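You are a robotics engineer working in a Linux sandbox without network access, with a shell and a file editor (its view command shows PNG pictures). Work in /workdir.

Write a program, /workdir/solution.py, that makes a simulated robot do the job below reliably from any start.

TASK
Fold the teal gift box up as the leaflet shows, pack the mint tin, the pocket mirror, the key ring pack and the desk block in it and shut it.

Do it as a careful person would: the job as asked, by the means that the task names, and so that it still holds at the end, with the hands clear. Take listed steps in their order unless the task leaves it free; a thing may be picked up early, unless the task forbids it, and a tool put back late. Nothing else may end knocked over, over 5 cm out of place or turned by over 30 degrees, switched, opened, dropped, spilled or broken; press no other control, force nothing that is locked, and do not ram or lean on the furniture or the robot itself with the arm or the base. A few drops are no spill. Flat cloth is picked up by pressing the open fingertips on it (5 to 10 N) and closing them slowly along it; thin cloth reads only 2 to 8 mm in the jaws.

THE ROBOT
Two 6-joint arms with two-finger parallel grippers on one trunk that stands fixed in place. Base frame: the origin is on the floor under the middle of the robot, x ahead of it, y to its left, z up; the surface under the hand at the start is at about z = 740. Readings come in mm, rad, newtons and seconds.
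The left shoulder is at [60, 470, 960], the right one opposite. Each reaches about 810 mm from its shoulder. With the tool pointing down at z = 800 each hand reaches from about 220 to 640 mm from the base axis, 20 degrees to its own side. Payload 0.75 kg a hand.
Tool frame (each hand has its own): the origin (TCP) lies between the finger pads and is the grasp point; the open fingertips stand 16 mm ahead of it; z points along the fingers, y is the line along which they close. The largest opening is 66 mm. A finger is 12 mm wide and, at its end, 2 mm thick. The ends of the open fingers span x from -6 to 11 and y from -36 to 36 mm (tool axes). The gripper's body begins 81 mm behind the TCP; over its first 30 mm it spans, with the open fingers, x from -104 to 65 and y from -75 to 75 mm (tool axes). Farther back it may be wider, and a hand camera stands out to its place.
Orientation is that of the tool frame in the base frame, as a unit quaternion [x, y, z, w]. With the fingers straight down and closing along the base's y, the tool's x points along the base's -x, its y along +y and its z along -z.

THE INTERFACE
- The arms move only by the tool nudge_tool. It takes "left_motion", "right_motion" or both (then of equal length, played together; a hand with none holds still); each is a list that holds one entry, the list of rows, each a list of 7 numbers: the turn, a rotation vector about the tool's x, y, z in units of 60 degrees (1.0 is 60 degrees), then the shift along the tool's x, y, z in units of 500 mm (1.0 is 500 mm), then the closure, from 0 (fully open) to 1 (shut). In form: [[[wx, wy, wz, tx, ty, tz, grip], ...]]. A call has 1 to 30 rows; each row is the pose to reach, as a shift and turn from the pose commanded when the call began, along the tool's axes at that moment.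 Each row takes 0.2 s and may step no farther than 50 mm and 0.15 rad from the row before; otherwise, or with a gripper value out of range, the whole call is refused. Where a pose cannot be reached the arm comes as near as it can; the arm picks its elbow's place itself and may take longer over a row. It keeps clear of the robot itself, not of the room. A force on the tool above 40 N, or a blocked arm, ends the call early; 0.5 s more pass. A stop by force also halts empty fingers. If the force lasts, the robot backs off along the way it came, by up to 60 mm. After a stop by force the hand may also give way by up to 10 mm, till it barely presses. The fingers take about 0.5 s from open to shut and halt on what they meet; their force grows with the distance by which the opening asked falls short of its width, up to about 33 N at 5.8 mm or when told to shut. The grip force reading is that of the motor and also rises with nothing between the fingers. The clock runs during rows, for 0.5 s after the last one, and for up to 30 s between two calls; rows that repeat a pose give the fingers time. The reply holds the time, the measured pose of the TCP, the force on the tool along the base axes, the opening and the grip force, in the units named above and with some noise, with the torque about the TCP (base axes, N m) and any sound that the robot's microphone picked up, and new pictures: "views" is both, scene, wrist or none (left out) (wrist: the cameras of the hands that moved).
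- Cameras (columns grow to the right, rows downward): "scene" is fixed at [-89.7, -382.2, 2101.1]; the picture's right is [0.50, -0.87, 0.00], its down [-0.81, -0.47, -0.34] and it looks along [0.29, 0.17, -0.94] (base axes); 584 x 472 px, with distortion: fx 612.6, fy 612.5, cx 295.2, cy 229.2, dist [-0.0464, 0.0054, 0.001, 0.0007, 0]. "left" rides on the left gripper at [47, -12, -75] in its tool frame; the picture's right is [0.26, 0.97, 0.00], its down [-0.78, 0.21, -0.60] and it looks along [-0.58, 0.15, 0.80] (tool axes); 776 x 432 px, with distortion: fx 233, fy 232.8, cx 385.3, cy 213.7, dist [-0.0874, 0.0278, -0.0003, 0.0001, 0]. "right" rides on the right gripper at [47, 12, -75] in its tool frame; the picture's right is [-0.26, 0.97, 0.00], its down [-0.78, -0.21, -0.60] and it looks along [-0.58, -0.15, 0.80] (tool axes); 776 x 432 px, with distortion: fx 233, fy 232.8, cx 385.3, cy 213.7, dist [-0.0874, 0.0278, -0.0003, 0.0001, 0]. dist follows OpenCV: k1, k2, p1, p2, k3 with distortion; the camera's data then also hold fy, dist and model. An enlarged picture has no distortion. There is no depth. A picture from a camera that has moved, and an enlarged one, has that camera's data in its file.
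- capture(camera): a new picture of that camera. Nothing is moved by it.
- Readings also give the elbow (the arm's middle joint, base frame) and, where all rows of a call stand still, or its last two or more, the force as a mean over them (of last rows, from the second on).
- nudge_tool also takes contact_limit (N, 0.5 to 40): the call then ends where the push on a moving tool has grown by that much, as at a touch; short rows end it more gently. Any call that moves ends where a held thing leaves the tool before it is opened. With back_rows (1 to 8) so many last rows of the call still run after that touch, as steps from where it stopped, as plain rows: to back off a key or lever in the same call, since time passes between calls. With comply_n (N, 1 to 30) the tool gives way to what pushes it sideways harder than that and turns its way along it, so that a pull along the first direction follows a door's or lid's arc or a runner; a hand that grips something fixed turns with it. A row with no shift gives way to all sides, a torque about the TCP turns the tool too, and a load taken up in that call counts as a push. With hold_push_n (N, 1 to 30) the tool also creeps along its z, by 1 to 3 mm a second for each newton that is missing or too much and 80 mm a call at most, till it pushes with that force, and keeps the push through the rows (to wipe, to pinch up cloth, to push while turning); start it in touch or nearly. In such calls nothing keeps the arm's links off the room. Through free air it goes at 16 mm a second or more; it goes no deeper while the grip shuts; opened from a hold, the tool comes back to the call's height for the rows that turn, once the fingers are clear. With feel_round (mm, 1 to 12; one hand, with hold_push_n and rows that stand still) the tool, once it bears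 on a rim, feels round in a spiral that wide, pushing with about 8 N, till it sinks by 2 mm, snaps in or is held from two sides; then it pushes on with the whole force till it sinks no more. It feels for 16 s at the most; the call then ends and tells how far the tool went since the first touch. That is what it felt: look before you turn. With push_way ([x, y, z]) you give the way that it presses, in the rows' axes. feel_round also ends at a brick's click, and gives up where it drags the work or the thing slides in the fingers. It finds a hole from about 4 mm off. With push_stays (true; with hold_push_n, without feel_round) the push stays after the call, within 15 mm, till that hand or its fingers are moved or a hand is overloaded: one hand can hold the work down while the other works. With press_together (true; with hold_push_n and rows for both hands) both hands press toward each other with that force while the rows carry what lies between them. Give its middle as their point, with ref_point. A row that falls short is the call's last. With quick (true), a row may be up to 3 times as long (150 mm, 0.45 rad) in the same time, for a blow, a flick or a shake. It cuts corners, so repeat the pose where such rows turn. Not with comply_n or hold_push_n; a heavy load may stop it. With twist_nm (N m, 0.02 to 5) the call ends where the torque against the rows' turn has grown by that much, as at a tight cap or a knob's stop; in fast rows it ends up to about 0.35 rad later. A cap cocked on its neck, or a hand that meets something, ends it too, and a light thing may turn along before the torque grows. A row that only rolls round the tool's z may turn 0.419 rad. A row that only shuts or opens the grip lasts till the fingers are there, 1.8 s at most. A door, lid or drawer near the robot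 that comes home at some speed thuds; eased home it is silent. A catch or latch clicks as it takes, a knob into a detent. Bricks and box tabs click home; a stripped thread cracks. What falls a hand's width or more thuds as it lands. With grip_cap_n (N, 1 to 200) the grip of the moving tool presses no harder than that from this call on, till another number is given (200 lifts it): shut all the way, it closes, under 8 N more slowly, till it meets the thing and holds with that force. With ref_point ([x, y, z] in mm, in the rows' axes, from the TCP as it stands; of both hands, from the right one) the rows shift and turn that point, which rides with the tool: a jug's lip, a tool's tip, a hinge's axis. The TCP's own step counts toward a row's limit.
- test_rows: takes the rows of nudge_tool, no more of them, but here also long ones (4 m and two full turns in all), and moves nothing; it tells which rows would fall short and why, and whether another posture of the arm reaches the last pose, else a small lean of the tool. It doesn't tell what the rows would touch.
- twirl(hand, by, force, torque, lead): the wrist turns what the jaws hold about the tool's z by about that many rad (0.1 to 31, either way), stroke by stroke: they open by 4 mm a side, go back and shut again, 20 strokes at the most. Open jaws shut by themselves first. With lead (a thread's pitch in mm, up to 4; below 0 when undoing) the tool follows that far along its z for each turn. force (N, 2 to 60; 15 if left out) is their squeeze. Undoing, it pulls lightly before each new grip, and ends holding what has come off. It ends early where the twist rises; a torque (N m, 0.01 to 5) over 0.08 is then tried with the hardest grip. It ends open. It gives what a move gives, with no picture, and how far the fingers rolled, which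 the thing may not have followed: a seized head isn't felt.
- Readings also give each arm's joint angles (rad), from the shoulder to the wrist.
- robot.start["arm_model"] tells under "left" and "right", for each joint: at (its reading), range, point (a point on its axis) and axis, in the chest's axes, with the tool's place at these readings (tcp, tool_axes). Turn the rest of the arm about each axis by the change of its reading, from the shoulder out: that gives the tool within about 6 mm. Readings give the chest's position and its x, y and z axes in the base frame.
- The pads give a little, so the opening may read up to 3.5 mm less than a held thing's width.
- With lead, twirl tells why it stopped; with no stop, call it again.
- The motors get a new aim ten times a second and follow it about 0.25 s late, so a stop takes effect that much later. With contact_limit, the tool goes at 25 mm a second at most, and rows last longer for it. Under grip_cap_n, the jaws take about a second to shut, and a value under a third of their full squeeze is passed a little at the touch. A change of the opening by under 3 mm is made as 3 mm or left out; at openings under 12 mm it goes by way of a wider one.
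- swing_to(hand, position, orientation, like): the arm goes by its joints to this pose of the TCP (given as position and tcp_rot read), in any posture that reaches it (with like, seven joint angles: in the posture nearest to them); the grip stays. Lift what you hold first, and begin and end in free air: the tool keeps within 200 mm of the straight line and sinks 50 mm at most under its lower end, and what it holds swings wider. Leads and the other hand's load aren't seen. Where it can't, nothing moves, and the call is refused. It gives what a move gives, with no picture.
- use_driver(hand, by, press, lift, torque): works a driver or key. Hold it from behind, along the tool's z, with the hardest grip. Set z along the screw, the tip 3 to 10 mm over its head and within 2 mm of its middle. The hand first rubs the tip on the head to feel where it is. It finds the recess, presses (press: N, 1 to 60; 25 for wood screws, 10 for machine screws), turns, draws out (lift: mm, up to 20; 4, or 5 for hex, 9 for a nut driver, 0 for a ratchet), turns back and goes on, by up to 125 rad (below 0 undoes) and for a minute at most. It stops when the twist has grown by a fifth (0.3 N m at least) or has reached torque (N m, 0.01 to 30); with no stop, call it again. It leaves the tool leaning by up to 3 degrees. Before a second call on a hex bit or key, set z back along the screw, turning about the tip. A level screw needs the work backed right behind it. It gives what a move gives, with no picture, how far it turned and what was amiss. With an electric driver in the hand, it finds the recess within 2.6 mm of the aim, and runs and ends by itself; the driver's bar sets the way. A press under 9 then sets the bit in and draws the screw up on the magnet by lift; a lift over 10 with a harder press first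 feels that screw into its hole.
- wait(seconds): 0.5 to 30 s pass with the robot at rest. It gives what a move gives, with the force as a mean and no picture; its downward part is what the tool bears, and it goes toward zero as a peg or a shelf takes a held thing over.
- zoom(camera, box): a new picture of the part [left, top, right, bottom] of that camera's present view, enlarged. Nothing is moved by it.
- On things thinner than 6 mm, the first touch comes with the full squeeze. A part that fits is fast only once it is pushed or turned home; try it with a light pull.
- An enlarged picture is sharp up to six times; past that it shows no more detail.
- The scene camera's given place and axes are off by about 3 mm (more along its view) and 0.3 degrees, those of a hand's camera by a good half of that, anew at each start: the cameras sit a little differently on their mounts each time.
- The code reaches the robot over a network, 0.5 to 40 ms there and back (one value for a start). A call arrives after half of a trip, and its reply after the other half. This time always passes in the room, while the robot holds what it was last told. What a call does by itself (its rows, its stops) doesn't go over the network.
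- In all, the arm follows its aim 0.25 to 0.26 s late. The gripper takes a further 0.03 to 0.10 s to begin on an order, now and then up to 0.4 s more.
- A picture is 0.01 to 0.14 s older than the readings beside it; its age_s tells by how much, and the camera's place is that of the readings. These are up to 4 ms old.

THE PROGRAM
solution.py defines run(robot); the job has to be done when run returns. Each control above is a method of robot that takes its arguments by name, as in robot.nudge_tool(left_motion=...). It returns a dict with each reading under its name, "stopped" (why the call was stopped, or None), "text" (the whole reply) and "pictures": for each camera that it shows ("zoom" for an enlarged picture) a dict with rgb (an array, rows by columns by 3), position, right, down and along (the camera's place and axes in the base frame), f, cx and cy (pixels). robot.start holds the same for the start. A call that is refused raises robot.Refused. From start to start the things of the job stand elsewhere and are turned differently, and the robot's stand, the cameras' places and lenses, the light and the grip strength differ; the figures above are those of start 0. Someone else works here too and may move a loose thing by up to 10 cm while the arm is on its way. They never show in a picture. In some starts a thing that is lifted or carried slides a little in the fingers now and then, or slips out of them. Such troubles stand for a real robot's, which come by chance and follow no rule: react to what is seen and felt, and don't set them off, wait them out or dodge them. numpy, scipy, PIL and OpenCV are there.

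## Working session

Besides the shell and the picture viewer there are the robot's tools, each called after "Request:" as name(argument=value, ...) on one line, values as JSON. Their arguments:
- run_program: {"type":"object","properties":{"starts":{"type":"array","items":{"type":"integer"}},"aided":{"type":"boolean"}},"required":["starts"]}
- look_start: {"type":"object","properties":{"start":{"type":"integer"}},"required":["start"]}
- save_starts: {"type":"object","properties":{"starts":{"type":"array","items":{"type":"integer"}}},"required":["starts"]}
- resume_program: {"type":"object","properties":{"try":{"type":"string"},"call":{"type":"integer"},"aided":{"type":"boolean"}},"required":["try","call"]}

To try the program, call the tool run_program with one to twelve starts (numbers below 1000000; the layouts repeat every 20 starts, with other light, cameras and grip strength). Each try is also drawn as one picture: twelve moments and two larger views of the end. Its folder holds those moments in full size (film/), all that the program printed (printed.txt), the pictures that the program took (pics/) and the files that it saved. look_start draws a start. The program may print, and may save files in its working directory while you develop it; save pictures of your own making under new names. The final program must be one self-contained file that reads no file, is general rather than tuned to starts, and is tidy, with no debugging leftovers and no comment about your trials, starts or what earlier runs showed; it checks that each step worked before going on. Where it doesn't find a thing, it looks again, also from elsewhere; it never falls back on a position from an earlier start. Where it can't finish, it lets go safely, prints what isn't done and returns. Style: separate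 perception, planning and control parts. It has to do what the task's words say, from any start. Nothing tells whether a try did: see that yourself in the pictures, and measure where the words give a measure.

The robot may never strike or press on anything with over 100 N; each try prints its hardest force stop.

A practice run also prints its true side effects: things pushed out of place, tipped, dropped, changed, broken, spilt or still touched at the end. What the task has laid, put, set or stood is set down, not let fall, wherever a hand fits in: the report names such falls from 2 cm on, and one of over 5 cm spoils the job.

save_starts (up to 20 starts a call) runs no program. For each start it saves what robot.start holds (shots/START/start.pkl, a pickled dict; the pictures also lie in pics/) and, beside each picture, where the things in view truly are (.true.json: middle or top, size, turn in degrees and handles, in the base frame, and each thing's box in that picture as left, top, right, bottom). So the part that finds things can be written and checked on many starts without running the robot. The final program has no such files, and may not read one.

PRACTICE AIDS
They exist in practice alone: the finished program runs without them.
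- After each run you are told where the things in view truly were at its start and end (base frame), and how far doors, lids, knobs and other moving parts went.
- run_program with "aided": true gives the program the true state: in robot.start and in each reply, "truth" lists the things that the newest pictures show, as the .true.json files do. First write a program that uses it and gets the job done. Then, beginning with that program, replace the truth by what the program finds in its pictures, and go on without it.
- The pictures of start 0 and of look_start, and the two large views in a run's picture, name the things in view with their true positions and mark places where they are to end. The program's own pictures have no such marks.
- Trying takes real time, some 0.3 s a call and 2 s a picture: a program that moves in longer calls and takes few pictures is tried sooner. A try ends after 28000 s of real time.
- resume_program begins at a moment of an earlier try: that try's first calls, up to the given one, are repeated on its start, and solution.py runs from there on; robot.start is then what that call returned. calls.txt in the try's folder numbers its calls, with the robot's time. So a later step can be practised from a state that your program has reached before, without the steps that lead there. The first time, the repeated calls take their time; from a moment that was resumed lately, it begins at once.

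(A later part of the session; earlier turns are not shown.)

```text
truly, parts that move: teal gift box left side turns from 90 (shut) to 0 (open) degrees: 0 at the start, 0 to 149.2 on the way, 89.8 at the end; teal gift box left front ear turns from 90 (shut) to 0 (open) degrees: -0 at the start, -32 to 136.6 on the way, 89.6 at the end; teal gift box front wall turns from 90 (shut) to 0 (open) degrees: -0 at the start, -0.1 to 90.6 on the way, 89.4 at the end; teal gift box left back ear turns from 90 (shut) to 0 (open) degrees: 0 at the start, -32.5 to 170.1 on the way, 98.9 at the end; teal gift box wall top turns from 90 (shut) to 0 (open) degrees: -0 at the start, -0.2 to 94.6 on the way, 91.9 at the end; teal gift box back wall turns from 90 (shut) to 0 (open) degrees: -0 at the start, -1.1 to 91 on the way, 88.7 at the end; teal gift box inner wall turns from 90 (shut) to 0 (open) degrees: 0 at the start, 0 to 122.5 on the way, 87.3 at the end; teal gift box right side turns from 90 (shut) to 0 (open) degrees: 0 at the start, 0 to 150.4 on the way, 89.8 at the end

start 0: the program ran to its end; ended at 1691 s after 820 calls; force stops 4, the hardest at 46 N; side effects: none; picture: runs/067_start0/film.png
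truly, at the start (base frame, mm): teal gift box middle [296.0, -215.0, 741.0], turned -175.0 degrees; mint tin middle [404.0, 89.0, 752.0], turned 54.0 degrees; teal gift box inside top [296.0, -217.0, 743.0], turned -175.0 degrees; pocket mirror middle [372.0, 216.0, 752.0], turned 71.0 degrees; key ring pack middle [323.0, 151.0, 752.0], turned 48.0 degrees; desk block middle [453.0, 151.0, 752.0], turned 47.0 degrees; teal gift box front wall middle [285.0, -89.0, 741.0], turned to -0.0 degrees (shut 90.0, open 0.0); teal gift box wall top middle [283.0, -60.0, 741.0], turned to -0.0 degrees (shut 90.0, open 0.0); order tray middle [388.0, 152.0, 744.0], turned 51.0 degrees; teal gift box left front ear middle [406.0, -77.0, 741.0], turned to -0.0 degrees (shut 90.0, open 0.0); teal gift box inner wall middle [280.0, -33.0, 741.0], turned to 0.0 degrees (shut 90.0, open 0.0); teal gift box left side middle [417.0, -204.0, 741.0], turned to 0.0 degrees (shut 90.0, open 0.0); teal gift box right front ear middle [164.0, -99.0, 741.0], turned to -0.0 degrees (shut 90.0, open 0.0); teal gift box right side middle [175.0, -226.0, 741.0], turned to 0.0 degrees (shut 90.0, open 0.0); teal gift box back wall middle [307.0, -341.0, 741.0], turned to -0.0 degrees (shut 90.0, open 0.0); teal gift box left back ear middle [428.0, -330.0, 741.0], turned to 0.0 degrees (shut 90.0, open 0.0)
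truly, at the end (base frame, mm): teal gift box middle [354.0, -158.0, 741.0], turned -170.0 degrees; mint tin middle [384.0, -95.0, 751.0], turned 10.0 degrees; teal gift box inside top [355.0, -160.0, 743.0], turned -170.0 degrees; pocket mirror middle [387.0, -176.0, 751.0], turned 52.0 degrees; key ring pack middle [308.0, -115.0, 751.0], turned 9.0 degrees; desk block middle [320.0, -189.0, 751.0], turned 11.0 degrees; teal gift box wall top middle [337.0, -61.0, 791.0], turned to 91.3 degrees (shut 90.0, open 0.0); teal gift box front wall middle [337.0, -58.0, 767.0], turned to 89.4 degrees (shut 90.0, open 0.0); teal gift box inner wall middle [338.0, -65.0, 767.0], turned to 87.9 degrees (shut 90.0, open 0.0); teal gift box right side middle [259.0, -175.0, 767.0], turned to 89.5 degrees (shut 90.0, open 0.0); teal gift box left side middle [450.0, -141.0, 767.0], turned to 89.4 degrees (shut 90.0, open 0.0); order tray middle [391.0, 149.0, 744.0], turned 51.0 degrees; teal gift box lid middle [373.0, -266.0, 875.0], turned to 51.6 degrees (shut 90.0, open 0.0); teal gift box lid flap middle [366.0, -223.0, 971.0], turned to 70.2 degrees (shut 90.0, open 0.0); teal gift box back wall middle [374.0, -273.0, 761.0], turned to 52.2 degrees (shut 90.0, open 0.0); teal gift box right lid wing middle [280.0, -262.0, 873.0], turned to 93.1 degrees (shut 90.0, open 0.0)
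truly, parts that move: teal gift box front wall turns from 90 (shut) to 0 (open) degrees: -0 at the start, -0.8 to 90.7 on the way, 89.4 at the end; teal gift box wall top turns from 90 (shut) to 0 (open) degrees: -0 at the start, -0.1 to 93.8 on the way, 91.3 at the end; teal gift box left front ear turns from 90 (shut) to 0 (open) degrees: -0 at the start, -38.6 to 138.1 on the way, 89.6 at the end; teal gift box inner wall turns from 90 (shut) to 0 (open) degrees: 0 at the start, 0 to 123.1 on the way, 87.9 at the end; teal gift box left side turns from 90 (shut) to 0 (open) degrees: 0 at the start, 0 to 149.7 on the way, 89.4 at the end; teal gift box right front ear turns from 90 (shut) to 0 (open) degrees: -0 at the start, -49 to 145.8 on the way, 89.6 at the end; teal gift box right side turns from 90 (shut) to 0 (open) degrees: 0 at the start, 0 to 151.8 on the way, 89.5 at the end; teal gift box back wall turns from 90 (shut) to 0 (open) degrees: -0 at the start, -0.6 to 90.9 on the way, 52.2 at the end

start 2: the program ran to its end; ended at 1816 s after 862 calls; force stops 6, the hardest at 62 N; side effects: none; picture: runs/067_start2/film.png
truly, at the start (base frame, mm): teal gift box middle [350.0, -127.0, 741.0], turned 167.0 degrees; mint tin middle [372.0, 222.0, 752.0], turned -30.0 degrees; teal gift box inside top [350.0, -129.0, 743.0], turned 167.0 degrees; pocket mirror middle [496.0, 267.0, 752.0], turned -13.0 degrees; key ring pack middle [425.0, 309.0, 752.0], turned -36.0 degrees; desk block middle [440.0, 179.0, 752.0], turned -37.0 degrees; teal gift box front wall middle [378.0, -4.0, 741.0], turned to -0.0 degrees (shut 90.0, open 0.0); teal gift box wall top middle [385.0, 24.0, 741.0], turned to -0.0 degrees (shut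 90.0, open 0.0); order tray middle [434.0, 244.0, 744.0], turned -33.0 degrees; teal gift box inner wall middle [391.0, 51.0, 741.0], turned to 0.0 degrees (shut 90.0, open 0.0); teal gift box right front ear middle [260.0, 24.0, 741.0], turned to -0.0 degrees (shut 90.0, open 0.0); teal gift box right side middle [231.0, -100.0, 741.0], turned to 0.0 degrees (shut 90.0, open 0.0); teal gift box left front ear middle [497.0, -30.0, 741.0], turned to -0.0 degrees (shut 90.0, open 0.0); teal gift box left side middle [469.0, -154.0, 741.0], turned to 0.0 degrees (shut 90.0, open 0.0); teal gift box back wall middle [322.0, -251.0, 741.0], turned to -0.0 degrees (shut 90.0, open 0.0); teal gift box right back ear middle [203.0, -223.0, 741.0], turned to 0.0 degrees (shut 90.0, open 0.0)
truly, at the end (base frame, mm): teal gift box middle [348.0, -170.0, 741.0], turned -172.0 degrees; mint tin middle [385.0, -109.0, 751.0], turned 8.0 degrees; teal gift box inside top [349.0, -172.0, 743.0], turned -172.0 degrees; pocket mirror middle [389.0, -192.0, 751.0], turned -63.0 degrees; key ring pack middle [303.0, -131.0, 751.0], turned -172.0 degrees; desk block middle [315.0, -199.0, 751.0], turned -82.0 degrees; teal gift box wall top middle [334.0, -73.0, 792.0], turned to 89.6 degrees (shut 90.0, open 0.0); teal gift box front wall middle [333.0, -69.0, 767.0], turned to 89.4 degrees (shut 90.0, open 0.0); teal gift box inner wall middle [334.0, -77.0, 767.0], turned to 89.6 degrees (shut 90.0, open 0.0); teal gift box lid flap middle [335.0, -81.0, 764.0], turned to 85.5 degrees (shut 90.0, open 0.0); teal gift box lid middle [349.0, -177.0, 788.0], turned to 94.3 degrees (shut 90.0, open 0.0); teal gift box right side middle [253.0, -184.0, 767.0], turned to 89.6 degrees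 (shut 90.0, open 0.0); teal gift box left side middle [444.0, -156.0, 767.0], turned to 89.6 degrees (shut 90.0, open 0.0); teal gift box left lid wing middle [439.0, -161.0, 768.0], turned to 93.6 degrees (shut 90.0, open 0.0); teal gift box right lid wing middle [259.0, -188.0, 768.0], turned to 92.7 degrees (shut 90.0, open 0.0); teal gift box back wall middle [364.0, -272.0, 767.0], turned to 87.6 degrees (shut 90.0, open 0.0)
truly, parts that move: teal gift box front wall turns from 90 (shut) to 0 (open) degrees: -0 at the start, -0.1 to 90.9 on the way, 89.4 at the end; teal gift box wall top turns from 90 (shut) to 0 (open) degrees: -0 at the start, -0.2 to 94.9 on the way, 89.6 at the end; teal gift box inner wall turns from 90 (shut) to 0 (open) degrees: 0 at the start, -0.1 to 124.8 on the way, 89.6 at the end; teal gift box right front ear turns from 90 (shut) to 0 (open) degrees: -0 at the start, -32.3 to 148 on the way, 89.6 at the end; teal gift box right side turns from 90 (shut) to 0 (open) degrees: 0 at the start, 0 to 147.8 on the way, 89.6 at the end; teal gift box left front ear turns from 90 (shut) to 0 (open) degrees: -0 at the start, -44.6 to 136.1 on the way, 89.6 at the end; teal gift box left side turns from 90 (shut) to 0 (open) degrees: 0 at the start, 0 to 150.7 on the way, 89.6 at the end; teal gift box back wall turns from 90 (shut) to 0 (open) degrees: -0 at the start, -2.6 to 90.9 on the way, 87.6 at the end

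start 5: the program ran to its end; ended at 1781 s after 844 calls; force stops 3, the hardest at 42 N; side effects: none; picture: runs/067_start5/film.png
truly, at the start (base frame, mm): teal gift box middle [289.0, -190.0, 741.0], turned 170.0 degrees; mint tin middle [298.0, 210.0, 752.0], turned -87.0 degrees; teal gift box inside top [289.0, -192.0, 743.0], turned 170.0 degrees; pocket mirror middle [402.0, 130.0, 752.0], turned -70.0 degrees; key ring pack middle [400.0, 212.0, 752.0], turned -93.0 degrees; desk block middle [298.0, 130.0, 752.0], turned -94.0 degrees; teal gift box left side middle [409.0, -212.0, 741.0], turned to 0.0 degrees (shut 90.0, open 0.0); teal gift box left front ear middle [432.0, -87.0, 741.0], turned to -0.0 degrees (shut 90.0, open 0.0); teal gift box front wall middle [312.0, -65.0, 741.0], turned to -0.0 degrees (shut 90.0, open 0.0); teal gift box left back ear middle [386.0, -336.0, 741.0], turned to 0.0 degrees (shut 90.0, open 0.0); teal gift box wall top middle [318.0, -38.0, 741.0], turned to -0.0 degrees (shut 90.0, open 0.0); teal gift box back wall middle [266.0, -315.0, 741.0], turned to -0.0 degrees (shut 90.0, open 0.0); teal gift box inner wall middle [323.0, -10.0, 741.0], turned to 0.0 degrees (shut 90.0, open 0.0); teal gift box right side middle [170.0, -168.0, 741.0], turned to 0.0 degrees (shut 90.0, open 0.0); gift box leaflet middle [666.0, -150.0, 873.0], turned -100.0 degrees; order tray middle [350.0, 170.0, 744.0], turned -90.0 degrees
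truly, at the end (base frame, mm): teal gift box middle [371.0, -146.0, 741.0], turned -169.0 degrees; mint tin middle [397.0, -83.0, 751.0], turned -169.0 degrees; teal gift box inside top [371.0, -148.0, 743.0], turned -169.0 degrees; pocket mirror middle [405.0, -166.0, 751.0], turned -90.0 degrees; key ring pack middle [322.0, -113.0, 751.0], turned -169.0 degrees; desk block middle [337.0, -182.0, 751.0], turned -79.0 degrees; teal gift box wall top middle [351.0, -50.0, 792.0], turned to 88.9 degrees (shut 90.0, open 0.0); teal gift box front wall middle [351.0, -46.0, 767.0], turned to 89.4 degrees (shut 90.0, open 0.0); order tray middle [350.0, 170.0, 744.0], turned -90.0 degrees; teal gift box right side middle [276.0, -165.0, 767.0], turned to 89.6 degrees (shut 90.0, open 0.0); teal gift box lid middle [392.0, -250.0, 875.0], turned to 52.6 degrees (shut 90.0, open 0.0); teal gift box left side middle [466.0, -127.0, 767.0], turned to 89.5 degrees (shut 90.0, open 0.0); teal gift box back wall middle [394.0, -261.0, 762.0], turned to 52.7 degrees (shut 90.0, open 0.0); teal gift box right lid wing middle [299.0, -249.0, 873.0], turned to 94.5 degrees (shut 90.0, open 0.0); teal gift box left lid wing middle [477.0, -213.0, 873.0], turned to 93.5 degrees (shut 90.0, open 0.0); teal gift box right back ear middle [323.0, -256.0, 767.0], turned to 90.0 degrees (shut 90.0, open 0.0)
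truly, parts that move: teal gift box left side turns from 90 (shut) to 0 (open) degrees: 0 at the start, 0 to 148.1 on the way, 89.5 at the end; teal gift box left front ear turns from 90 (shut) to 0 (open) degrees: -0 at the start, -27.9 to 136.9 on the way, 89.6 at the end; teal gift box front wall turns from 90 (shut) to 0 (open) degrees: -0 at the start, -0.1 to 90.7 on the way, 89.4 at the end; teal gift box left back ear turns from 90 (shut) to 0 (open) degrees: 0 at the start, -28.3 to 169.7 on the way, 90.5 at the end; teal gift box wall top turns from 90 (shut) to 0 (open) degrees: -0 at the start, -0.3 to 94.4 on the way, 88.9 at the end; teal gift box back wall turns from 90 (shut) to 0 (open) degrees: -0 at the start, -0.4 to 90.9 on the way, 52.7 at the end; teal gift box inner wall turns from 90 (shut) to 0 (open) degrees: 0 at the start, 0 to 120.7 on the way, 90.3 at the end; teal gift box right side turns from 90 (shut) to 0 (open) degrees: 0 at the start, 0 to 151.3 on the way, 89.6 at the end

start 8: the program ran to its end; ended at 1582 s after 806 calls; force stops 0; side effects: none; picture: runs/067_start8/film.png
truly, at the start (base frame, mm): teal gift box middle [359.0, -234.0, 741.0], turned 151.0 degrees; mint tin middle [393.0, 227.0, 752.0], turned -140.0 degrees; teal gift box inside top [358.0, -235.0, 743.0], turned 151.0 degrees; pocket mirror middle [393.0, 96.0, 752.0], turned -123.0 degrees; key ring pack middle [457.0, 147.0, 752.0], turned -146.0 degrees; desk block middle [330.0, 179.0, 752.0], turned -147.0 degrees; teal gift box right side middle [253.0, -174.0, 741.0], turned to 0.0 degrees (shut 90.0, open 0.0); teal gift box right front ear middle [316.0, -63.0, 741.0], turned to -0.0 degrees (shut 90.0, open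 0.0); teal gift box front wall middle [421.0, -123.0, 741.0], turned to -0.0 degrees (shut 90.0, open 0.0); teal gift box wall top middle [435.0, -98.0, 741.0], turned to -0.0 degrees (shut 90.0, open 0.0); teal gift box inner wall middle [449.0, -74.0, 741.0], turned to 0.0 degrees (shut 90.0, open 0.0); order tray middle [393.0, 162.0, 744.0], turned -143.0 degrees; teal gift box right back ear middle [192.0, -284.0, 741.0], turned to 0.0 degrees (shut 90.0, open 0.0); teal gift box back wall middle [297.0, -344.0, 741.0], turned to -0.0 degrees (shut 90.0, open 0.0); teal gift box left side middle [465.0, -293.0, 741.0], turned to 0.0 degrees (shut 90.0, open 0.0); teal gift box left front ear middle [528.0, -182.0, 741.0], turned to -0.0 degrees (shut 90.0, open 0.0)
truly, at the end (base frame, mm): teal gift box middle [335.0, -129.0, 741.0], turned -169.0 degrees; teal gift box inside top [335.0, -131.0, 743.0], turned -169.0 degrees; teal gift box wall top middle [316.0, -32.0, 792.0], turned to 89.0 degrees (shut 90.0, open 0.0); teal gift box lid middle [336.0, -136.0, 788.0], turned to 94.3 degrees (shut 90.0, open 0.0); teal gift box inner wall middle [317.0, -36.0, 767.0], turned to 90.2 degrees (shut 90.0, open 0.0); teal gift box lid flap middle [318.0, -41.0, 764.0], turned to 85.5 degrees (shut 90.0, open 0.0); teal gift box front wall middle [315.0, -29.0, 767.0], turned to 89.4 degrees (shut 90.0, open 0.0); teal gift box left lid wing middle [425.0, -116.0, 768.0], turned to 91.2 degrees (shut 90.0, open 0.0); teal gift box left side middle [430.0, -111.0, 767.0], turned to 89.6 degrees (shut 90.0, open 0.0); teal gift box right lid wing middle [246.0, -151.0, 768.0], turned to 93.7 degrees (shut 90.0, open 0.0); teal gift box right side middle [240.0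, -148.0, 767.0], turned to 89.6 degrees (shut 90.0, open 0.0); teal gift box back wall middle [354.0, -230.0, 767.0], turned to 87.7 degrees (shut 90.0, open 0.0); order tray middle [399.0, 161.0, 744.0], turned -143.0 degrees; gift box leaflet middle [672.0, -240.0, 873.0], turned -78.0 degrees
truly, parts that move: teal gift box right side turns from 90 (shut) to 0 (open) degrees: 0 at the start, 0 to 154 on the way, 89.6 at the end; teal gift box right front ear turns from 90 (shut) to 0 (open) degrees: -0 at the start, -59.6 to 147.8 on the way, 89.6 at the end; teal gift box front wall turns from 90 (shut) to 0 (open) degrees: -0 at the start, -0.1 to 90.8 on the way, 89.4 at the end; teal gift box wall top turns from 90 (shut) to 0 (open) degrees: -0 at the start, -0.1 to 91.9 on the way, 89 at the end; teal gift box inner wall turns from 90 (shut) to 0 (open) degrees: 0 at the start, 0 to 145.9 on the way, 90.2 at the end; teal gift box right back ear turns from 90 (shut) to 0 (open) degrees: 0 at the start, -59.6 to 170.3 on the way, 100 at the end; teal gift box back wall turns from 90 (shut) to 0 (open) degrees: -0 at the start, -0.4 to 90.9 on the way, 87.7 at the end; teal gift box left side turns from 90 (shut) to 0 (open) degrees: 0 at the start, 0 to 149.6 on the way, 89.6 at the end

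start 11: the program ran to its end; ended at 930 s after 486 calls; force stops 0; side effects: none; picture: runs/067_start11/film.png
truly, at the start (base frame, mm): teal gift box middle [404.0, -222.0, 741.0], turned 163.0 degrees; mint tin middle [385.0, 153.0, 752.0], turned -77.0 degrees; teal gift box inside top [403.0, -223.0, 743.0], turned 163.0 degrees; pocket mirror middle [502.0, 93.0, 752.0], turned -60.0 degrees; key ring pack middle [485.0, 173.0, 752.0], turned -83.0 degrees; desk block middle [399.0, 74.0, 752.0], turned -84.0 degrees; order tray middle [443.0, 123.0, 744.0], turned -80.0 degrees; teal gift box right side middle [288.0, -185.0, 741.0], turned to 0.0 degrees (shut 90.0, open 0.0); teal gift box front wall middle [442.0, -101.0, 741.0], turned to -0.0 degrees (shut 90.0, open 0.0); teal gift box right front ear middle [326.0, -64.0, 741.0], turned to -0.0 degrees (shut 90.0, open 0.0); teal gift box wall top middle [451.0, -74.0, 741.0], turned to -0.0 degrees (shut 90.0, open 0.0); teal gift box back wall middle [366.0, -343.0, 741.0], turned to -0.0 degrees (shut 90.0, open 0.0); teal gift box inner wall middle [459.0, -47.0, 741.0], turned to 0.0 degrees (shut 90.0, open 0.0); teal gift box left side middle [520.0, -258.0, 741.0], turned to 0.0 degrees (shut 90.0, open 0.0); teal gift box right back ear middle [250.0, -306.0, 741.0], turned to 0.0 degrees (shut 90.0, open 0.0); teal gift box left front ear middle [558.0, -137.0, 741.0], turned to -0.0 degrees (shut 90.0, open 0.0)
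truly, at the end (base frame, mm): teal gift box middle [355.0, -137.0, 742.0], turned -179.0 degrees; mint tin middle [385.0, 153.0, 752.0], turned -77.0 degrees; teal gift box inside top [355.0, -139.0, 743.0], turned -179.0 degrees; pocket mirror middle [502.0, 93.0, 752.0], turned -60.0 degrees; key ring pack middle [485.0, 173.0, 752.0], turned -83.0 degrees; desk block middle [399.0, 74.0, 752.0], turned -84.0 degrees; teal gift box right back ear middle [278.0, -245.0, 774.0], turned to 73.5 degrees (shut 90.0, open 0.0); teal gift box right side middle [250.0, -139.0, 765.0], turned to 70.5 degrees (shut 90.0, open 0.0); teal gift box back wall middle [358.0, -264.0, 741.0], turned to -0.0 degrees (shut 90.0, open 0.0); teal gift box left back ear middle [437.0, -243.0, 774.0], turned to 69.5 degrees (shut 90.0, open 0.0); teal gift box left side middle [460.0, -135.0, 765.0], turned to 71.2 degrees (shut 90.0, open 0.0); teal gift box inner wall middle [353.0, -24.0, 817.0], turned to 53.9 degrees (shut 90.0, open 0.0); teal gift box right front ear middle [276.0, -43.0, 775.0], turned to 94.4 degrees (shut 90.0, open 0.0); teal gift box wall top middle [353.0, -16.0, 791.0], turned to -10.6 degrees (shut 90.0, open 0.0); teal gift box front wall middle [353.0, -27.0, 765.0], turned to 69.2 degrees (shut 90.0, open 0.0); teal gift box left front ear middle [430.0, -39.0, 775.0], turned to 94.2 degrees (shut 90.0, open 0.0)
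truly, parts that move: teal gift box right side turns from 90 (shut) to 0 (open) degrees: 0 at the start, 0 to 147.3 on the way, 70.5 at the end; teal gift box front wall turns from 90 (shut) to 0 (open) degrees: -0 at the start, -0.1 to 110.4 on the way, 69.2 at the end; teal gift box right front ear turns from 90 (shut) to 0 (open) degrees: -0 at the start, -33 to 153.9 on the way, 94.4 at the end; teal gift box wall top turns from 90 (shut) to 0 (open) degrees: -0 at the start, -29.2 to 30.4 on the way, -10.6 at the end; teal gift box back wall turns from 90 (shut) to 0 (open) degrees: -0 at the start, -0.4 to 0.8 on the way, -0 at the end; teal gift box inner wall turns from 90 (shut) to 0 (open) degrees: 0 at the start, 0 to 92.4 on the way, 53.9 at the end; teal gift box left side turns from 90 (shut) to 0 (open) degrees: 0 at the start, 0 to 148.7 on the way, 71.2 at the end; teal gift box right back ear turns from 90 (shut) to 0 (open) degrees: 0 at the start, -33 to 130.3 on the way, 73.5 at the end

start 12: the program ran to its end; ended at 1468 s after 725 calls; force stops 0; side effects: none; picture: runs/067_start12/film.png
truly, at the start (base frame, mm): teal gift box middle [363.0, -276.0, 741.0], turned 180.0 degrees; mint tin middle [422.0, 84.0, 752.0], turned 98.0 degrees; teal gift box inside top [363.0, -278.0, 743.0], turned 180.0 degrees; pocket mirror middle [312.0, 155.0, 752.0], turned 115.0 degrees; key ring pack middle [320.0, 74.0, 752.0], turned 92.0 degrees; desk block middle [415.0, 164.0, 752.0], turned 91.0 degrees; order tray middle [367.0, 120.0, 744.0], turned 95.0 degrees; teal gift box front wall middle [363.0, -150.0, 741.0], turned to -0.0 degrees (shut 90.0, open 0.0); teal gift box wall top middle [363.0, -121.0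, 741.0], turned to -0.0 degrees (shut 90.0, open 0.0); teal gift box inner wall middle [363.0, -93.0, 741.0], turned to 0.0 degrees (shut 90.0, open 0.0); teal gift box right front ear middle [241.0, -149.0, 741.0], turned to -0.0 degrees (shut 90.0, open 0.0); teal gift box right side middle [241.0, -276.0, 741.0], turned to 0.0 degrees (shut 90.0, open 0.0); teal gift box left front ear middle [484.0, -149.0, 741.0], turned to -0.0 degrees (shut 90.0, open 0.0); teal gift box left side middle [484.0, -277.0, 741.0], turned to 0.0 degrees (shut 90.0, open 0.0); white printed t-shirt middle [436.0, 366.0, 764.0], its own corners (two of the hem, then the upper outer ends) [[429.0, 395.0, 741.0], [417.0, 373.0, 741.0], [459.0, 316.0, 741.0], [356.0, 382.0, 747.0]], the middle of its top edge [497.0, 366.0, 750.0], 23% lying open; teal gift box back wall middle [363.0, -403.0, 741.0], turned to -0.0 degrees (shut 90.0, open 0.0)
truly, at the end (base frame, mm): teal gift box middle [329.0, -124.0, 741.0], turned -170.0 degrees; teal gift box inside top [329.0, -126.0, 743.0], turned -170.0 degrees; teal gift box back wall middle [346.0, -225.0, 767.0], turned to 88.9 degrees (shut 90.0, open 0.0); white printed t-shirt middle [436.0, 366.0, 764.0], its own corners (two of the hem, then the upper outer ends) [[429.0, 395.0, 741.0], [417.0, 373.0, 741.0], [459.0, 316.0, 741.0], [356.0, 382.0, 747.0]], the middle of its top edge [497.0, 366.0, 750.0], 23% lying open; teal gift box lid middle [330.0, -130.0, 788.0], turned to 93.1 degrees (shut 90.0, open 0.0); teal gift box right lid wing middle [240.0, -143.0, 768.0], turned to 91.9 degrees (shut 90.0, open 0.0); teal gift box right side middle [234.0, -140.0, 767.0], turned to 89.8 degrees (shut 90.0, open 0.0); order tray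 middle [367.0, 119.0, 744.0], turned 95.0 degrees; teal gift box left lid wing middle [419.0, -112.0, 768.0], turned to 93.5 degrees (shut 90.0, open 0.0); teal gift box left side middle [424.0, -108.0, 767.0], turned to 89.7 degrees (shut 90.0, open 0.0); teal gift box wall top middle [312.0, -27.0, 792.0], turned to 89.7 degrees (shut 90.0, open 0.0); teal gift box right front ear middle [246.0, -38.0, 767.0], turned to 89.6 degrees (shut 90.0, open 0.0); teal gift box lid flap middle [314.0, -35.0, 764.0], turned to 86.9 degrees (shut 90.0, open 0.0); teal gift box inner wall middle [313.0, -31.0, 767.0], turned to 89.5 degrees (shut 90.0, open 0.0); teal gift box front wall middle [312.0, -24.0, 767.0], turned to 89.4 degrees (shut 90.0, open 0.0); gift box leaflet middle [654.0, -270.0, 873.0], turned -95.0 degrees
truly, parts that move: teal gift box front wall turns from 90 (shut) to 0 (open) degrees: -0 at the start, -0.1 to 90.6 on the way, 89.4 at the end; teal gift box wall top turns from 90 (shut) to 0 (open) degrees: -0 at the start, -0.1 to 94.1 on the way, 89.7 at the end; teal gift box inner wall turns from 90 (shut) to 0 (open) degrees: 0 at the start, 0 to 123.2 on the way, 89.5 at the end; teal gift box right front ear turns from 90 (shut) to 0 (open) degrees: -0 at the start, -58.4 to 148.8 on the way, 89.6 at the end; teal gift box right side turns from 90 (shut) to 0 (open) degrees: 0 at the start, 0 to 153.7 on the way, 89.8 at the end; teal gift box left front ear turns from 90 (shut) to 0 (open) degrees: -0 at the start, -38.6 to 137.2 on the way, 89.6 at the end; teal gift box left side turns from 90 (shut) to 0 (open) degrees: 0 at the start, 0 to 151 on the way, 89.7 at the end; teal gift box back wall turns from 90 (shut) to 0 (open) degrees: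 -0 at the start, -0.6 to 90.9 on the way, 88.9 at the end

start 14: the program ran to its end; ended at 1798 s after 917 calls; force stops 3, the hardest at 40 N; side effects: none; picture: runs/067_start14/film.png
truly, at the start (base frame, mm): teal gift box middle [384.0, -36.0, 741.0], turned -177.0 degrees; mint tin middle [348.0, 310.0, 752.0], turned -87.0 degrees; teal gift box inside top [384.0, -37.0, 743.0], turned -177.0 degrees; pocket mirror middle [452.0, 230.0, 752.0], turned -70.0 degrees; key ring pack middle [450.0, 312.0, 752.0], turned -93.0 degrees; desk block middle [348.0, 230.0, 752.0], turned -94.0 degrees; teal gift box right side middle [263.0, -41.0, 741.0], turned to 0.0 degrees (shut 90.0, open 0.0); teal gift box right front ear middle [257.0, 86.0, 741.0], turned to -0.0 degrees (shut 90.0, open 0.0); teal gift box front wall middle [379.0, 91.0, 741.0], turned to -0.0 degrees (shut 90.0, open 0.0); teal gift box right back ear middle [269.0, -167.0, 741.0], turned to 0.0 degrees (shut 90.0, open 0.0); order tray middle [400.0, 270.0, 744.0], turned -90.0 degrees; teal gift box wall top middle [377.0, 119.0, 741.0], turned to -0.0 degrees (shut 90.0, open 0.0); white printed t-shirt middle [486.0, 566.0, 764.0], its own corners (two of the hem, then the upper outer ends) [[479.0, 595.0, 741.0], [467.0, 573.0, 741.0], [509.0, 516.0, 741.0], [405.0, 582.0, 747.0]], the middle of its top edge [547.0, 566.0, 750.0], 23% lying open; teal gift box back wall middle [390.0, -162.0, 741.0], turned to -0.0 degrees (shut 90.0, open 0.0); teal gift box inner wall middle [376.0, 147.0, 741.0], turned to 0.0 degrees (shut 90.0, open 0.0); teal gift box left side middle [506.0, -30.0, 741.0], turned to 0.0 degrees (shut 90.0, open 0.0)
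truly, at the end (base frame, mm): teal gift box middle [326.0, -128.0, 741.0], turned -170.0 degrees; teal gift box inside top [326.0, -130.0, 743.0], turned -170.0 degrees; teal gift box back wall middle [344.0, -229.0, 767.0], turned to 87.7 degrees (shut 90.0, open 0.0); order tray middle [397.0, 267.0, 744.0], turned -98.0 degrees; teal gift box left back ear middle [411.0, -213.0, 767.0], turned to 90.0 degrees (shut 90.0, open 0.0); teal gift box lid middle [327.0, -135.0, 788.0], turned to 94.3 degrees (shut 90.0, open 0.0); teal gift box right lid wing middle [237.0, -148.0, 768.0], turned to 92.5 degrees (shut 90.0, open 0.0); teal gift box right side middle [231.0, -145.0, 767.0], turned to 89.6 degrees (shut 90.0, open 0.0); teal gift box left lid wing middle [416.0, -116.0, 768.0], turned to 94.4 degrees (shut 90.0, open 0.0); teal gift box left side middle [421.0, -111.0, 767.0], turned to 89.6 degrees (shut 90.0, open 0.0); teal gift box wall top middle [308.0, -31.0, 792.0], turned to 87.1 degrees (shut 90.0, open 0.0); teal gift box right front ear middle [242.0, -43.0, 767.0], turned to 89.6 degrees (shut 90.0, open 0.0); teal gift box lid flap middle [310.0, -39.0, 764.0], turned to 85.5 degrees (shut 90.0, open 0.0); teal gift box inner wall middle [309.0, -35.0, 767.0], turned to 92.1 degrees (shut 90.0, open 0.0); white printed t-shirt middle [486.0, 566.0, 764.0], its own corners (two of the hem, then the upper outer ends) [[479.0, 595.0, 741.0], [467.0, 573.0, 741.0], [509.0, 516.0, 741.0], [405.0, 582.0, 747.0]], the middle of its top edge [547.0, 566.0, 750.0], 23% lying open; teal gift box front wall middle [308.0, -28.0, 767.0], turned to 89.4 degrees (shut 90.0, open 0.0)
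truly, parts that move: teal gift box right side turns from 90 (shut) to 0 (open) degrees: 0 at the start, 0 to 156 on the way, 89.6 at the end; teal gift box right front ear turns from 90 (shut) to 0 (open) degrees: -0 at the start, -63 to 144.9 on the way, 89.6 at the end; teal gift box front wall turns from 90 (shut) to 0 (open) degrees: -0 at the start, -0.2 to 90.6 on the way, 89.4 at the end; teal gift box right back ear turns from 90 (shut) to 0 (open) degrees: 0 at the start, -62.9 to 171.8 on the way, 90.3 at the end; teal gift box wall top turns from 90 (shut) to 0 (open) degrees: -0 at the start, -0.4 to 89.5 on the way, 87.1 at the end; teal gift box back wall turns from 90 (shut) to 0 (open) degrees: -0 at the start, -1.5 to 90.8 on the way, 87.7 at the end; teal gift box inner wall turns from 90 (shut) to 0 (open) degrees: 0 at the start, 0 to 122.5 on the way, 92.1 at the end; teal gift box left side turns from 90 (shut) to 0 (open) degrees: 0 at the start, 0 to 154.2 on the way, 89.6 at the end

start 16: the program ran to its end; ended at 1813 s after 875 calls; force stops 5, the hardest at 64 N; side effects: none; picture: runs/067_start16/film.png
truly, at the start (base frame, mm): teal gift box middle [347.0, -155.0, 741.0], turned 168.0 degrees; mint tin middle [359.0, 266.0, 752.0], turned -170.0 degrees; teal gift box inside top [347.0, -157.0, 743.0], turned 168.0 degrees; pocket mirror middle [292.0, 153.0, 752.0], turned -153.0 degrees; key ring pack middle [373.0, 165.0, 752.0], turned -176.0 degrees; desk block middle [280.0, 256.0, 752.0], turned -177.0 degrees; teal gift box front wall middle [374.0, -31.0, 741.0], turned to -0.0 degrees (shut 90.0, open 0.0); order tray middle [326.0, 209.0, 744.0], turned -173.0 degrees; teal gift box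 wall top middle [379.0, -3.0, 741.0], turned to -0.0 degrees (shut 90.0, open 0.0); teal gift box right side middle [228.0, -129.0, 741.0], turned to 0.0 degrees (shut 90.0, open 0.0); teal gift box right front ear middle [255.0, -5.0, 741.0], turned to -0.0 degrees (shut 90.0, open 0.0); teal gift box inner wall middle [385.0, 24.0, 741.0], turned to 0.0 degrees (shut 90.0, open 0.0); teal gift box left side middle [466.0, -180.0, 741.0], turned to 0.0 degrees (shut 90.0, open 0.0); teal gift box left front ear middle [493.0, -56.0, 741.0], turned to -0.0 degrees (shut 90.0, open 0.0); teal gift box back wall middle [320.0, -279.0, 741.0], turned to -0.0 degrees (shut 90.0, open 0.0); teal gift box right back ear middle [202.0, -253.0, 741.0], turned to 0.0 degrees (shut 90.0, open 0.0)
truly, at the end (base frame, mm): teal gift box middle [334.0, -122.0, 741.0], turned -170.0 degrees; mint tin middle [362.0, -59.0, 751.0], turned -169.0 degrees; teal gift box inside top [334.0, -124.0, 743.0], turned -170.0 degrees; pocket mirror middle [372.0, -137.0, 751.0], turned -143.0 degrees; key ring pack middle [285.0, -79.0, 751.0], turned -170.0 degrees; desk block middle [299.0, -155.0, 751.0], turned -171.0 degrees; teal gift box wall top middle [317.0, -25.0, 792.0], turned to 84.1 degrees (shut 90.0, open 0.0); teal gift box front wall middle [317.0, -22.0, 767.0], turned to 89.5 degrees (shut 90.0, open 0.0); teal gift box inner wall middle [318.0, -29.0, 768.0], turned to 95.1 degrees (shut 90.0, open 0.0); order tray middle [314.0, 206.0, 744.0], turned -172.0 degrees; teal gift box right side middle [238.0, -138.0, 767.0], turned to 89.6 degrees (shut 90.0, open 0.0); teal gift box left side middle [429.0, -106.0, 767.0], turned to 89.3 degrees (shut 90.0, open 0.0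); teal gift box lid middle [352.0, -228.0, 875.0], turned to 52.3 degrees (shut 90.0, open 0.0); teal gift box back wall middle [353.0, -237.0, 762.0], turned to 52.7 degrees (shut 90.0, open 0.0); teal gift box right lid wing middle [258.0, -223.0, 873.0], turned to 90.3 degrees (shut 90.0, open 0.0); teal gift box left lid wing middle [439.0, -193.0, 873.0], turned to 91.3 degrees (shut 90.0, open 0.0)
truly, parts that move: teal gift box front wall turns from 90 (shut) to 0 (open) degrees: -0 at the start, -0.1 to 90.8 on the way, 89.5 at the end; teal gift box wall top turns from 90 (shut) to 0 (open) degrees: -0 at the start, -0.2 to 94.6 on the way, 84.1 at the end; teal gift box right side turns from 90 (shut) to 0 (open) degrees: 0 at the start, 0 to 150 on the way, 89.6 at the end; teal gift box right front ear turns from 90 (shut) to 0 (open) degrees: -0 at the start, -46.1 to 137.4 on the way, 89.6 at the end; teal gift box inner wall turns from 90 (shut) to 0 (open) degrees: 0 at the start, 0 to 125.1 on the way, 95.1 at the end; teal gift box left side turns from 90 (shut) to 0 (open) degrees: 0 at the start, 0 to 148.1 on the way, 89.3 at the end; teal gift box left front ear turns from 90 (shut) to 0 (open) degrees: -0 at the start, -27.8 to 138.6 on the way, 89.6 at the end; teal gift box back wall turns from 90 (shut) to 0 (open) degrees: -0 at the start, -2.7 to 90.9 on the way, 52.7 at the end

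start 18: the program ran to its end; ended at 1833 s after 896 calls; force stops 6, the hardest at 45 N; side effects: none; picture: runs/067_start18/film.png
truly, at the start (base frame, mm): teal gift box middle [305.0, -254.0, 741.0], turned 178.0 degrees; mint tin middle [348.0, 108.0, 752.0], turned -11.0 degrees; teal gift box inside top [305.0, -256.0, 743.0], turned 178.0 degrees; pocket mirror middle [451.0, 190.0, 752.0], turned 6.0 degrees; key ring pack middle [371.0, 207.0, 752.0], turned -17.0 degrees; desk block middle [426.0, 89.0, 752.0], turned -18.0 degrees; teal gift box left side middle [427.0, -258.0, 741.0], turned to 0.0 degrees (shut 90.0, open 0.0); teal gift box front wall middle [309.0, -127.0, 741.0], turned to -0.0 degrees (shut 90.0, open 0.0); teal gift box left front ear middle [431.0, -131.0, 741.0], turned to -0.0 degrees (shut 90.0, open 0.0); teal gift box wall top middle [310.0, -99.0, 741.0], turned to -0.0 degrees (shut 90.0, open 0.0); order tray middle [400.0, 149.0, 744.0], turned -14.0 degrees; teal gift box inner wall middle [311.0, -71.0, 741.0], turned to 0.0 degrees (shut 90.0, open 0.0); teal gift box back wall middle [301.0, -381.0, 741.0], turned to -0.0 degrees (shut 90.0, open 0.0); teal gift box right side middle [183.0, -250.0, 741.0], turned to 0.0 degrees (shut 90.0, open 0.0); teal gift box left back ear middle [422.0, -384.0, 741.0], turned to 0.0 degrees (shut 90.0, open 0.0); teal gift box right front ear middle [188.0, -123.0, 741.0], turned to -0.0 degrees (shut 90.0, open 0.0)
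truly, at the end (base frame, mm): teal gift box middle [365.0, -151.0, 741.0], turned -170.0 degrees; mint tin middle [394.0, -86.0, 751.0], turned 11.0 degrees; teal gift box inside top [366.0, -153.0, 743.0], turned -170.0 degrees; pocket mirror middle [401.0, -167.0, 751.0], turned -43.0 degrees; key ring pack middle [316.0, -108.0, 751.0], turned 10.0 degrees; desk block middle [330.0, -183.0, 751.0], turned -79.0 degrees; teal gift box wall top middle [348.0, -55.0, 792.0], turned to 89.3 degrees (shut 90.0, open 0.0); teal gift box front wall middle [347.0, -51.0, 767.0], turned to 89.4 degrees (shut 90.0, open 0.0); teal gift box inner wall middle [348.0, -58.0, 767.0], turned to 89.9 degrees (shut 90.0, open 0.0); order tray middle [400.0, 148.0, 744.0], turned -14.0 degrees; teal gift box lid middle [385.0, -257.0, 875.0], turned to 52.3 degrees (shut 90.0, open 0.0); teal gift box right side middle [270.0, -169.0, 767.0], turned to 89.5 degrees (shut 90.0, open 0.0); teal gift box left side middle [461.0, -134.0, 767.0], turned to 89.4 degrees (shut 90.0, open 0.0); teal gift box back wall middle [386.0, -266.0, 761.0], turned to 52.6 degrees (shut 90.0, open 0.0); teal gift box right lid wing middle [292.0, -254.0, 873.0], turned to 93.8 degrees (shut 90.0, open 0.0); teal gift box left lid wing middle [471.0, -221.0, 873.0], turned to 92.7 degrees (shut 90.0, open 0.0)
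truly, parts that move: teal gift box left side turns from 90 (shut) to 0 (open) degrees: 0 at the start, 0 to 157.1 on the way, 89.4 at the end; teal gift box front wall turns from 90 (shut) to 0 (open) degrees: -0 at the start, -0.1 to 90.6 on the way, 89.4 at the end; teal gift box left front ear turns from 90 (shut) to 0 (open) degrees: -0 at the start, -66.1 to 137.7 on the way, 89.6 at the end; teal gift box wall top turns from 90 (shut) to 0 (open) degrees: -0 at the start, -0.1 to 93.9 on the way, 89.3 at the end; teal gift box inner wall turns from 90 (shut) to 0 (open) degrees: 0 at the start, 0 to 123.1 on the way, 89.9 at the end; teal gift box back wall turns from 90 (shut) to 0 (open) degrees: -0 at the start, -1.2 to 90.9 on the way, 52.6 at the end; teal gift box right side turns from 90 (shut) to 0 (open) degrees: 0 at the start, 0 to 151 on the way, 89.5 at the end; teal gift box left back ear turns from 90 (shut) to 0 (open) degrees: 0 at the start, -66 to 168.9 on the way, 89.5 at the end
```

```bash
cd /workdir; for s in 1 3 9 0 2 5 8 11 12 14 16 18; do echo "== $s: $(grep -c STOP runs/067_start$s/out.txt) stops; $(grep -E 'FAILED|DONE' runs/067_start$s/out.txt | cut -c1-100)"; done; cat dev/l.sh; W=170 dev/l.sh runs/067_start1 pack
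```

```text
== 1: 2 stops; FAILED the lid does not stay shut
== 3: 1 stops; FAILED the lid does not stay shut
== 9: 2 stops; DONE
== 0: 4 stops; FAILED the lid does not stay shut
== 2: 6 stops; FAILED the lid does not stay shut
== 5: 3 stops; FAILED the lid does not stay shut
== 8: 5 stops; FAILED the lid does not stay shut
== 11: 0 stops; FAILED the tabs of the front wall do not click
== 12: 1 stops; DONE
== 14: 4 stops; DONE
== 16: 6 stops; FAILED the lid does not stay shut
== 18: 6 stops; FAILED the lid does not stay shut
#!/bin/bash
# l.sh run_dir from_ckpt [to_ckpt] : compact log
sed -n "/CKPT $2/,/CKPT ${3:-zzz}/p" /workdir/runs/$1/out.txt | grep -v "TEXT.*stopped in row" | sed "s/stopped in row/row/; s/'//g; s/the force on the tool pas.*/FORCE/; s/ lfe=9[01]//; s/ rfe=9[01]//" | cut -c1-${W:-150}sed: can't read /workdir/runs/runs/067_start1/out.txt: No such file or directory
```

```bash
cd /workdir; W=170 dev/l.sh 067_start1 pack; echo; W=170 dev/l.sh 067_start8 pack; echo;  W=170 dev/l.sh 067_start9 pack
```

```text
CKPT pack call 726 t 1490 wall 4483 cpu 81
t1494 c729 l [330 -126 191] e[1.0 1.3 0.2] z2.1 [213, 376] bw=40 l=13
  STOP c745 [shut, sweep_shut, move] row 5 (right hand): FORCE
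t1541 c752 l [337 -125 191] e[1.0 2.1 0.3] z1.8 [196, 302] bw=50 l=45
t1605 c774 l [339 -130 191] e[-3.6 1.2 0.5] z-5.4 [129, 289] bw=54 l=55 lf=67(56!)
t1666 c796 l [348 -129 191] e[1.1 1.7 0.2] z1.8 [191, 280] bw=52 l=57
t1729 c818 l [350 -137 191] e[-1.4 1.2 0.5] z-3.0 [146, 311] bw=53 l=56 lf=63(58!)
t1792 c840 l [356 -137 191] e[1.5 1.6 0.5] z2.4 [176, 269] bw=49 l=60(55!) lf=61(66!)
FAILED the lid does not stay shut
end wall 5559

CKPT pack call 752 t 1491 wall 4495 cpu 85
t1497 c756 l [333 -126 191] e[-1.6 -1.6 -0.3] z0.6 [175, 270] bw=39 l=17
t1562 c780 l [333 -126 191] e[-1.1 2.4 -0.5] z3.3 [115, 29] bw=39(87!) l=17(94!) lf=71(86!)
  STOP c780 [shut, overlook, dev_look] the box is not where it was
t1566 c786 l [333 -126 191] e[-1.1 2.4 -0.5] z1.9 [124, 27] bw=39(87!) l=17(94!) lf=71(86!)
  STOP c786 [shut, overlook, dev_look] the box is not where it was
t1570 c792 l [333 -126 191] e[-1.1 2.4 -0.5] z3.8 [124, 26] bw=39(87!) l=17(94!) lf=71(86!)
  STOP c792 [shut, overlook, dev_look] the box is not where it was
t1575 c798 l [333 -126 191] e[-1.1 2.4 -0.5] z3.4 [155, 29] bw=39(87!) l=17(94!) lf=71(86!)
  STOP c798 [shut, overlook, dev_look] the box is not where it was
t1579 c804 l [333 -126 191] e[-1.1 2.4 -0.5] z3.7 [121, 27] bw=39(87!) l=17(94!) lf=71(86!)
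  STOP c804 [shut, overlook, dev_look] the box is not where it was
FAILED the lid does not stay shut
end wall 4743

CKPT pack call 713 t 1401 wall 4148 cpu 83
t1405 c716 l [331 -122 190] e[0.5 -0.4 0.2] z-1.3 [228, 478] wt=88(92!) iw=92(87!) bw=37 l=9
t1470 c739 l [329 -119 190] e[-1.4 -0.6 -0.0] z3.2 [124, 255] iw=92(87!) bw=85(89!) l=93 lf=71(87!)
CKPT shut call 741 t 1478 wall 4388 cpu 88
DONE
end wall 4388
```

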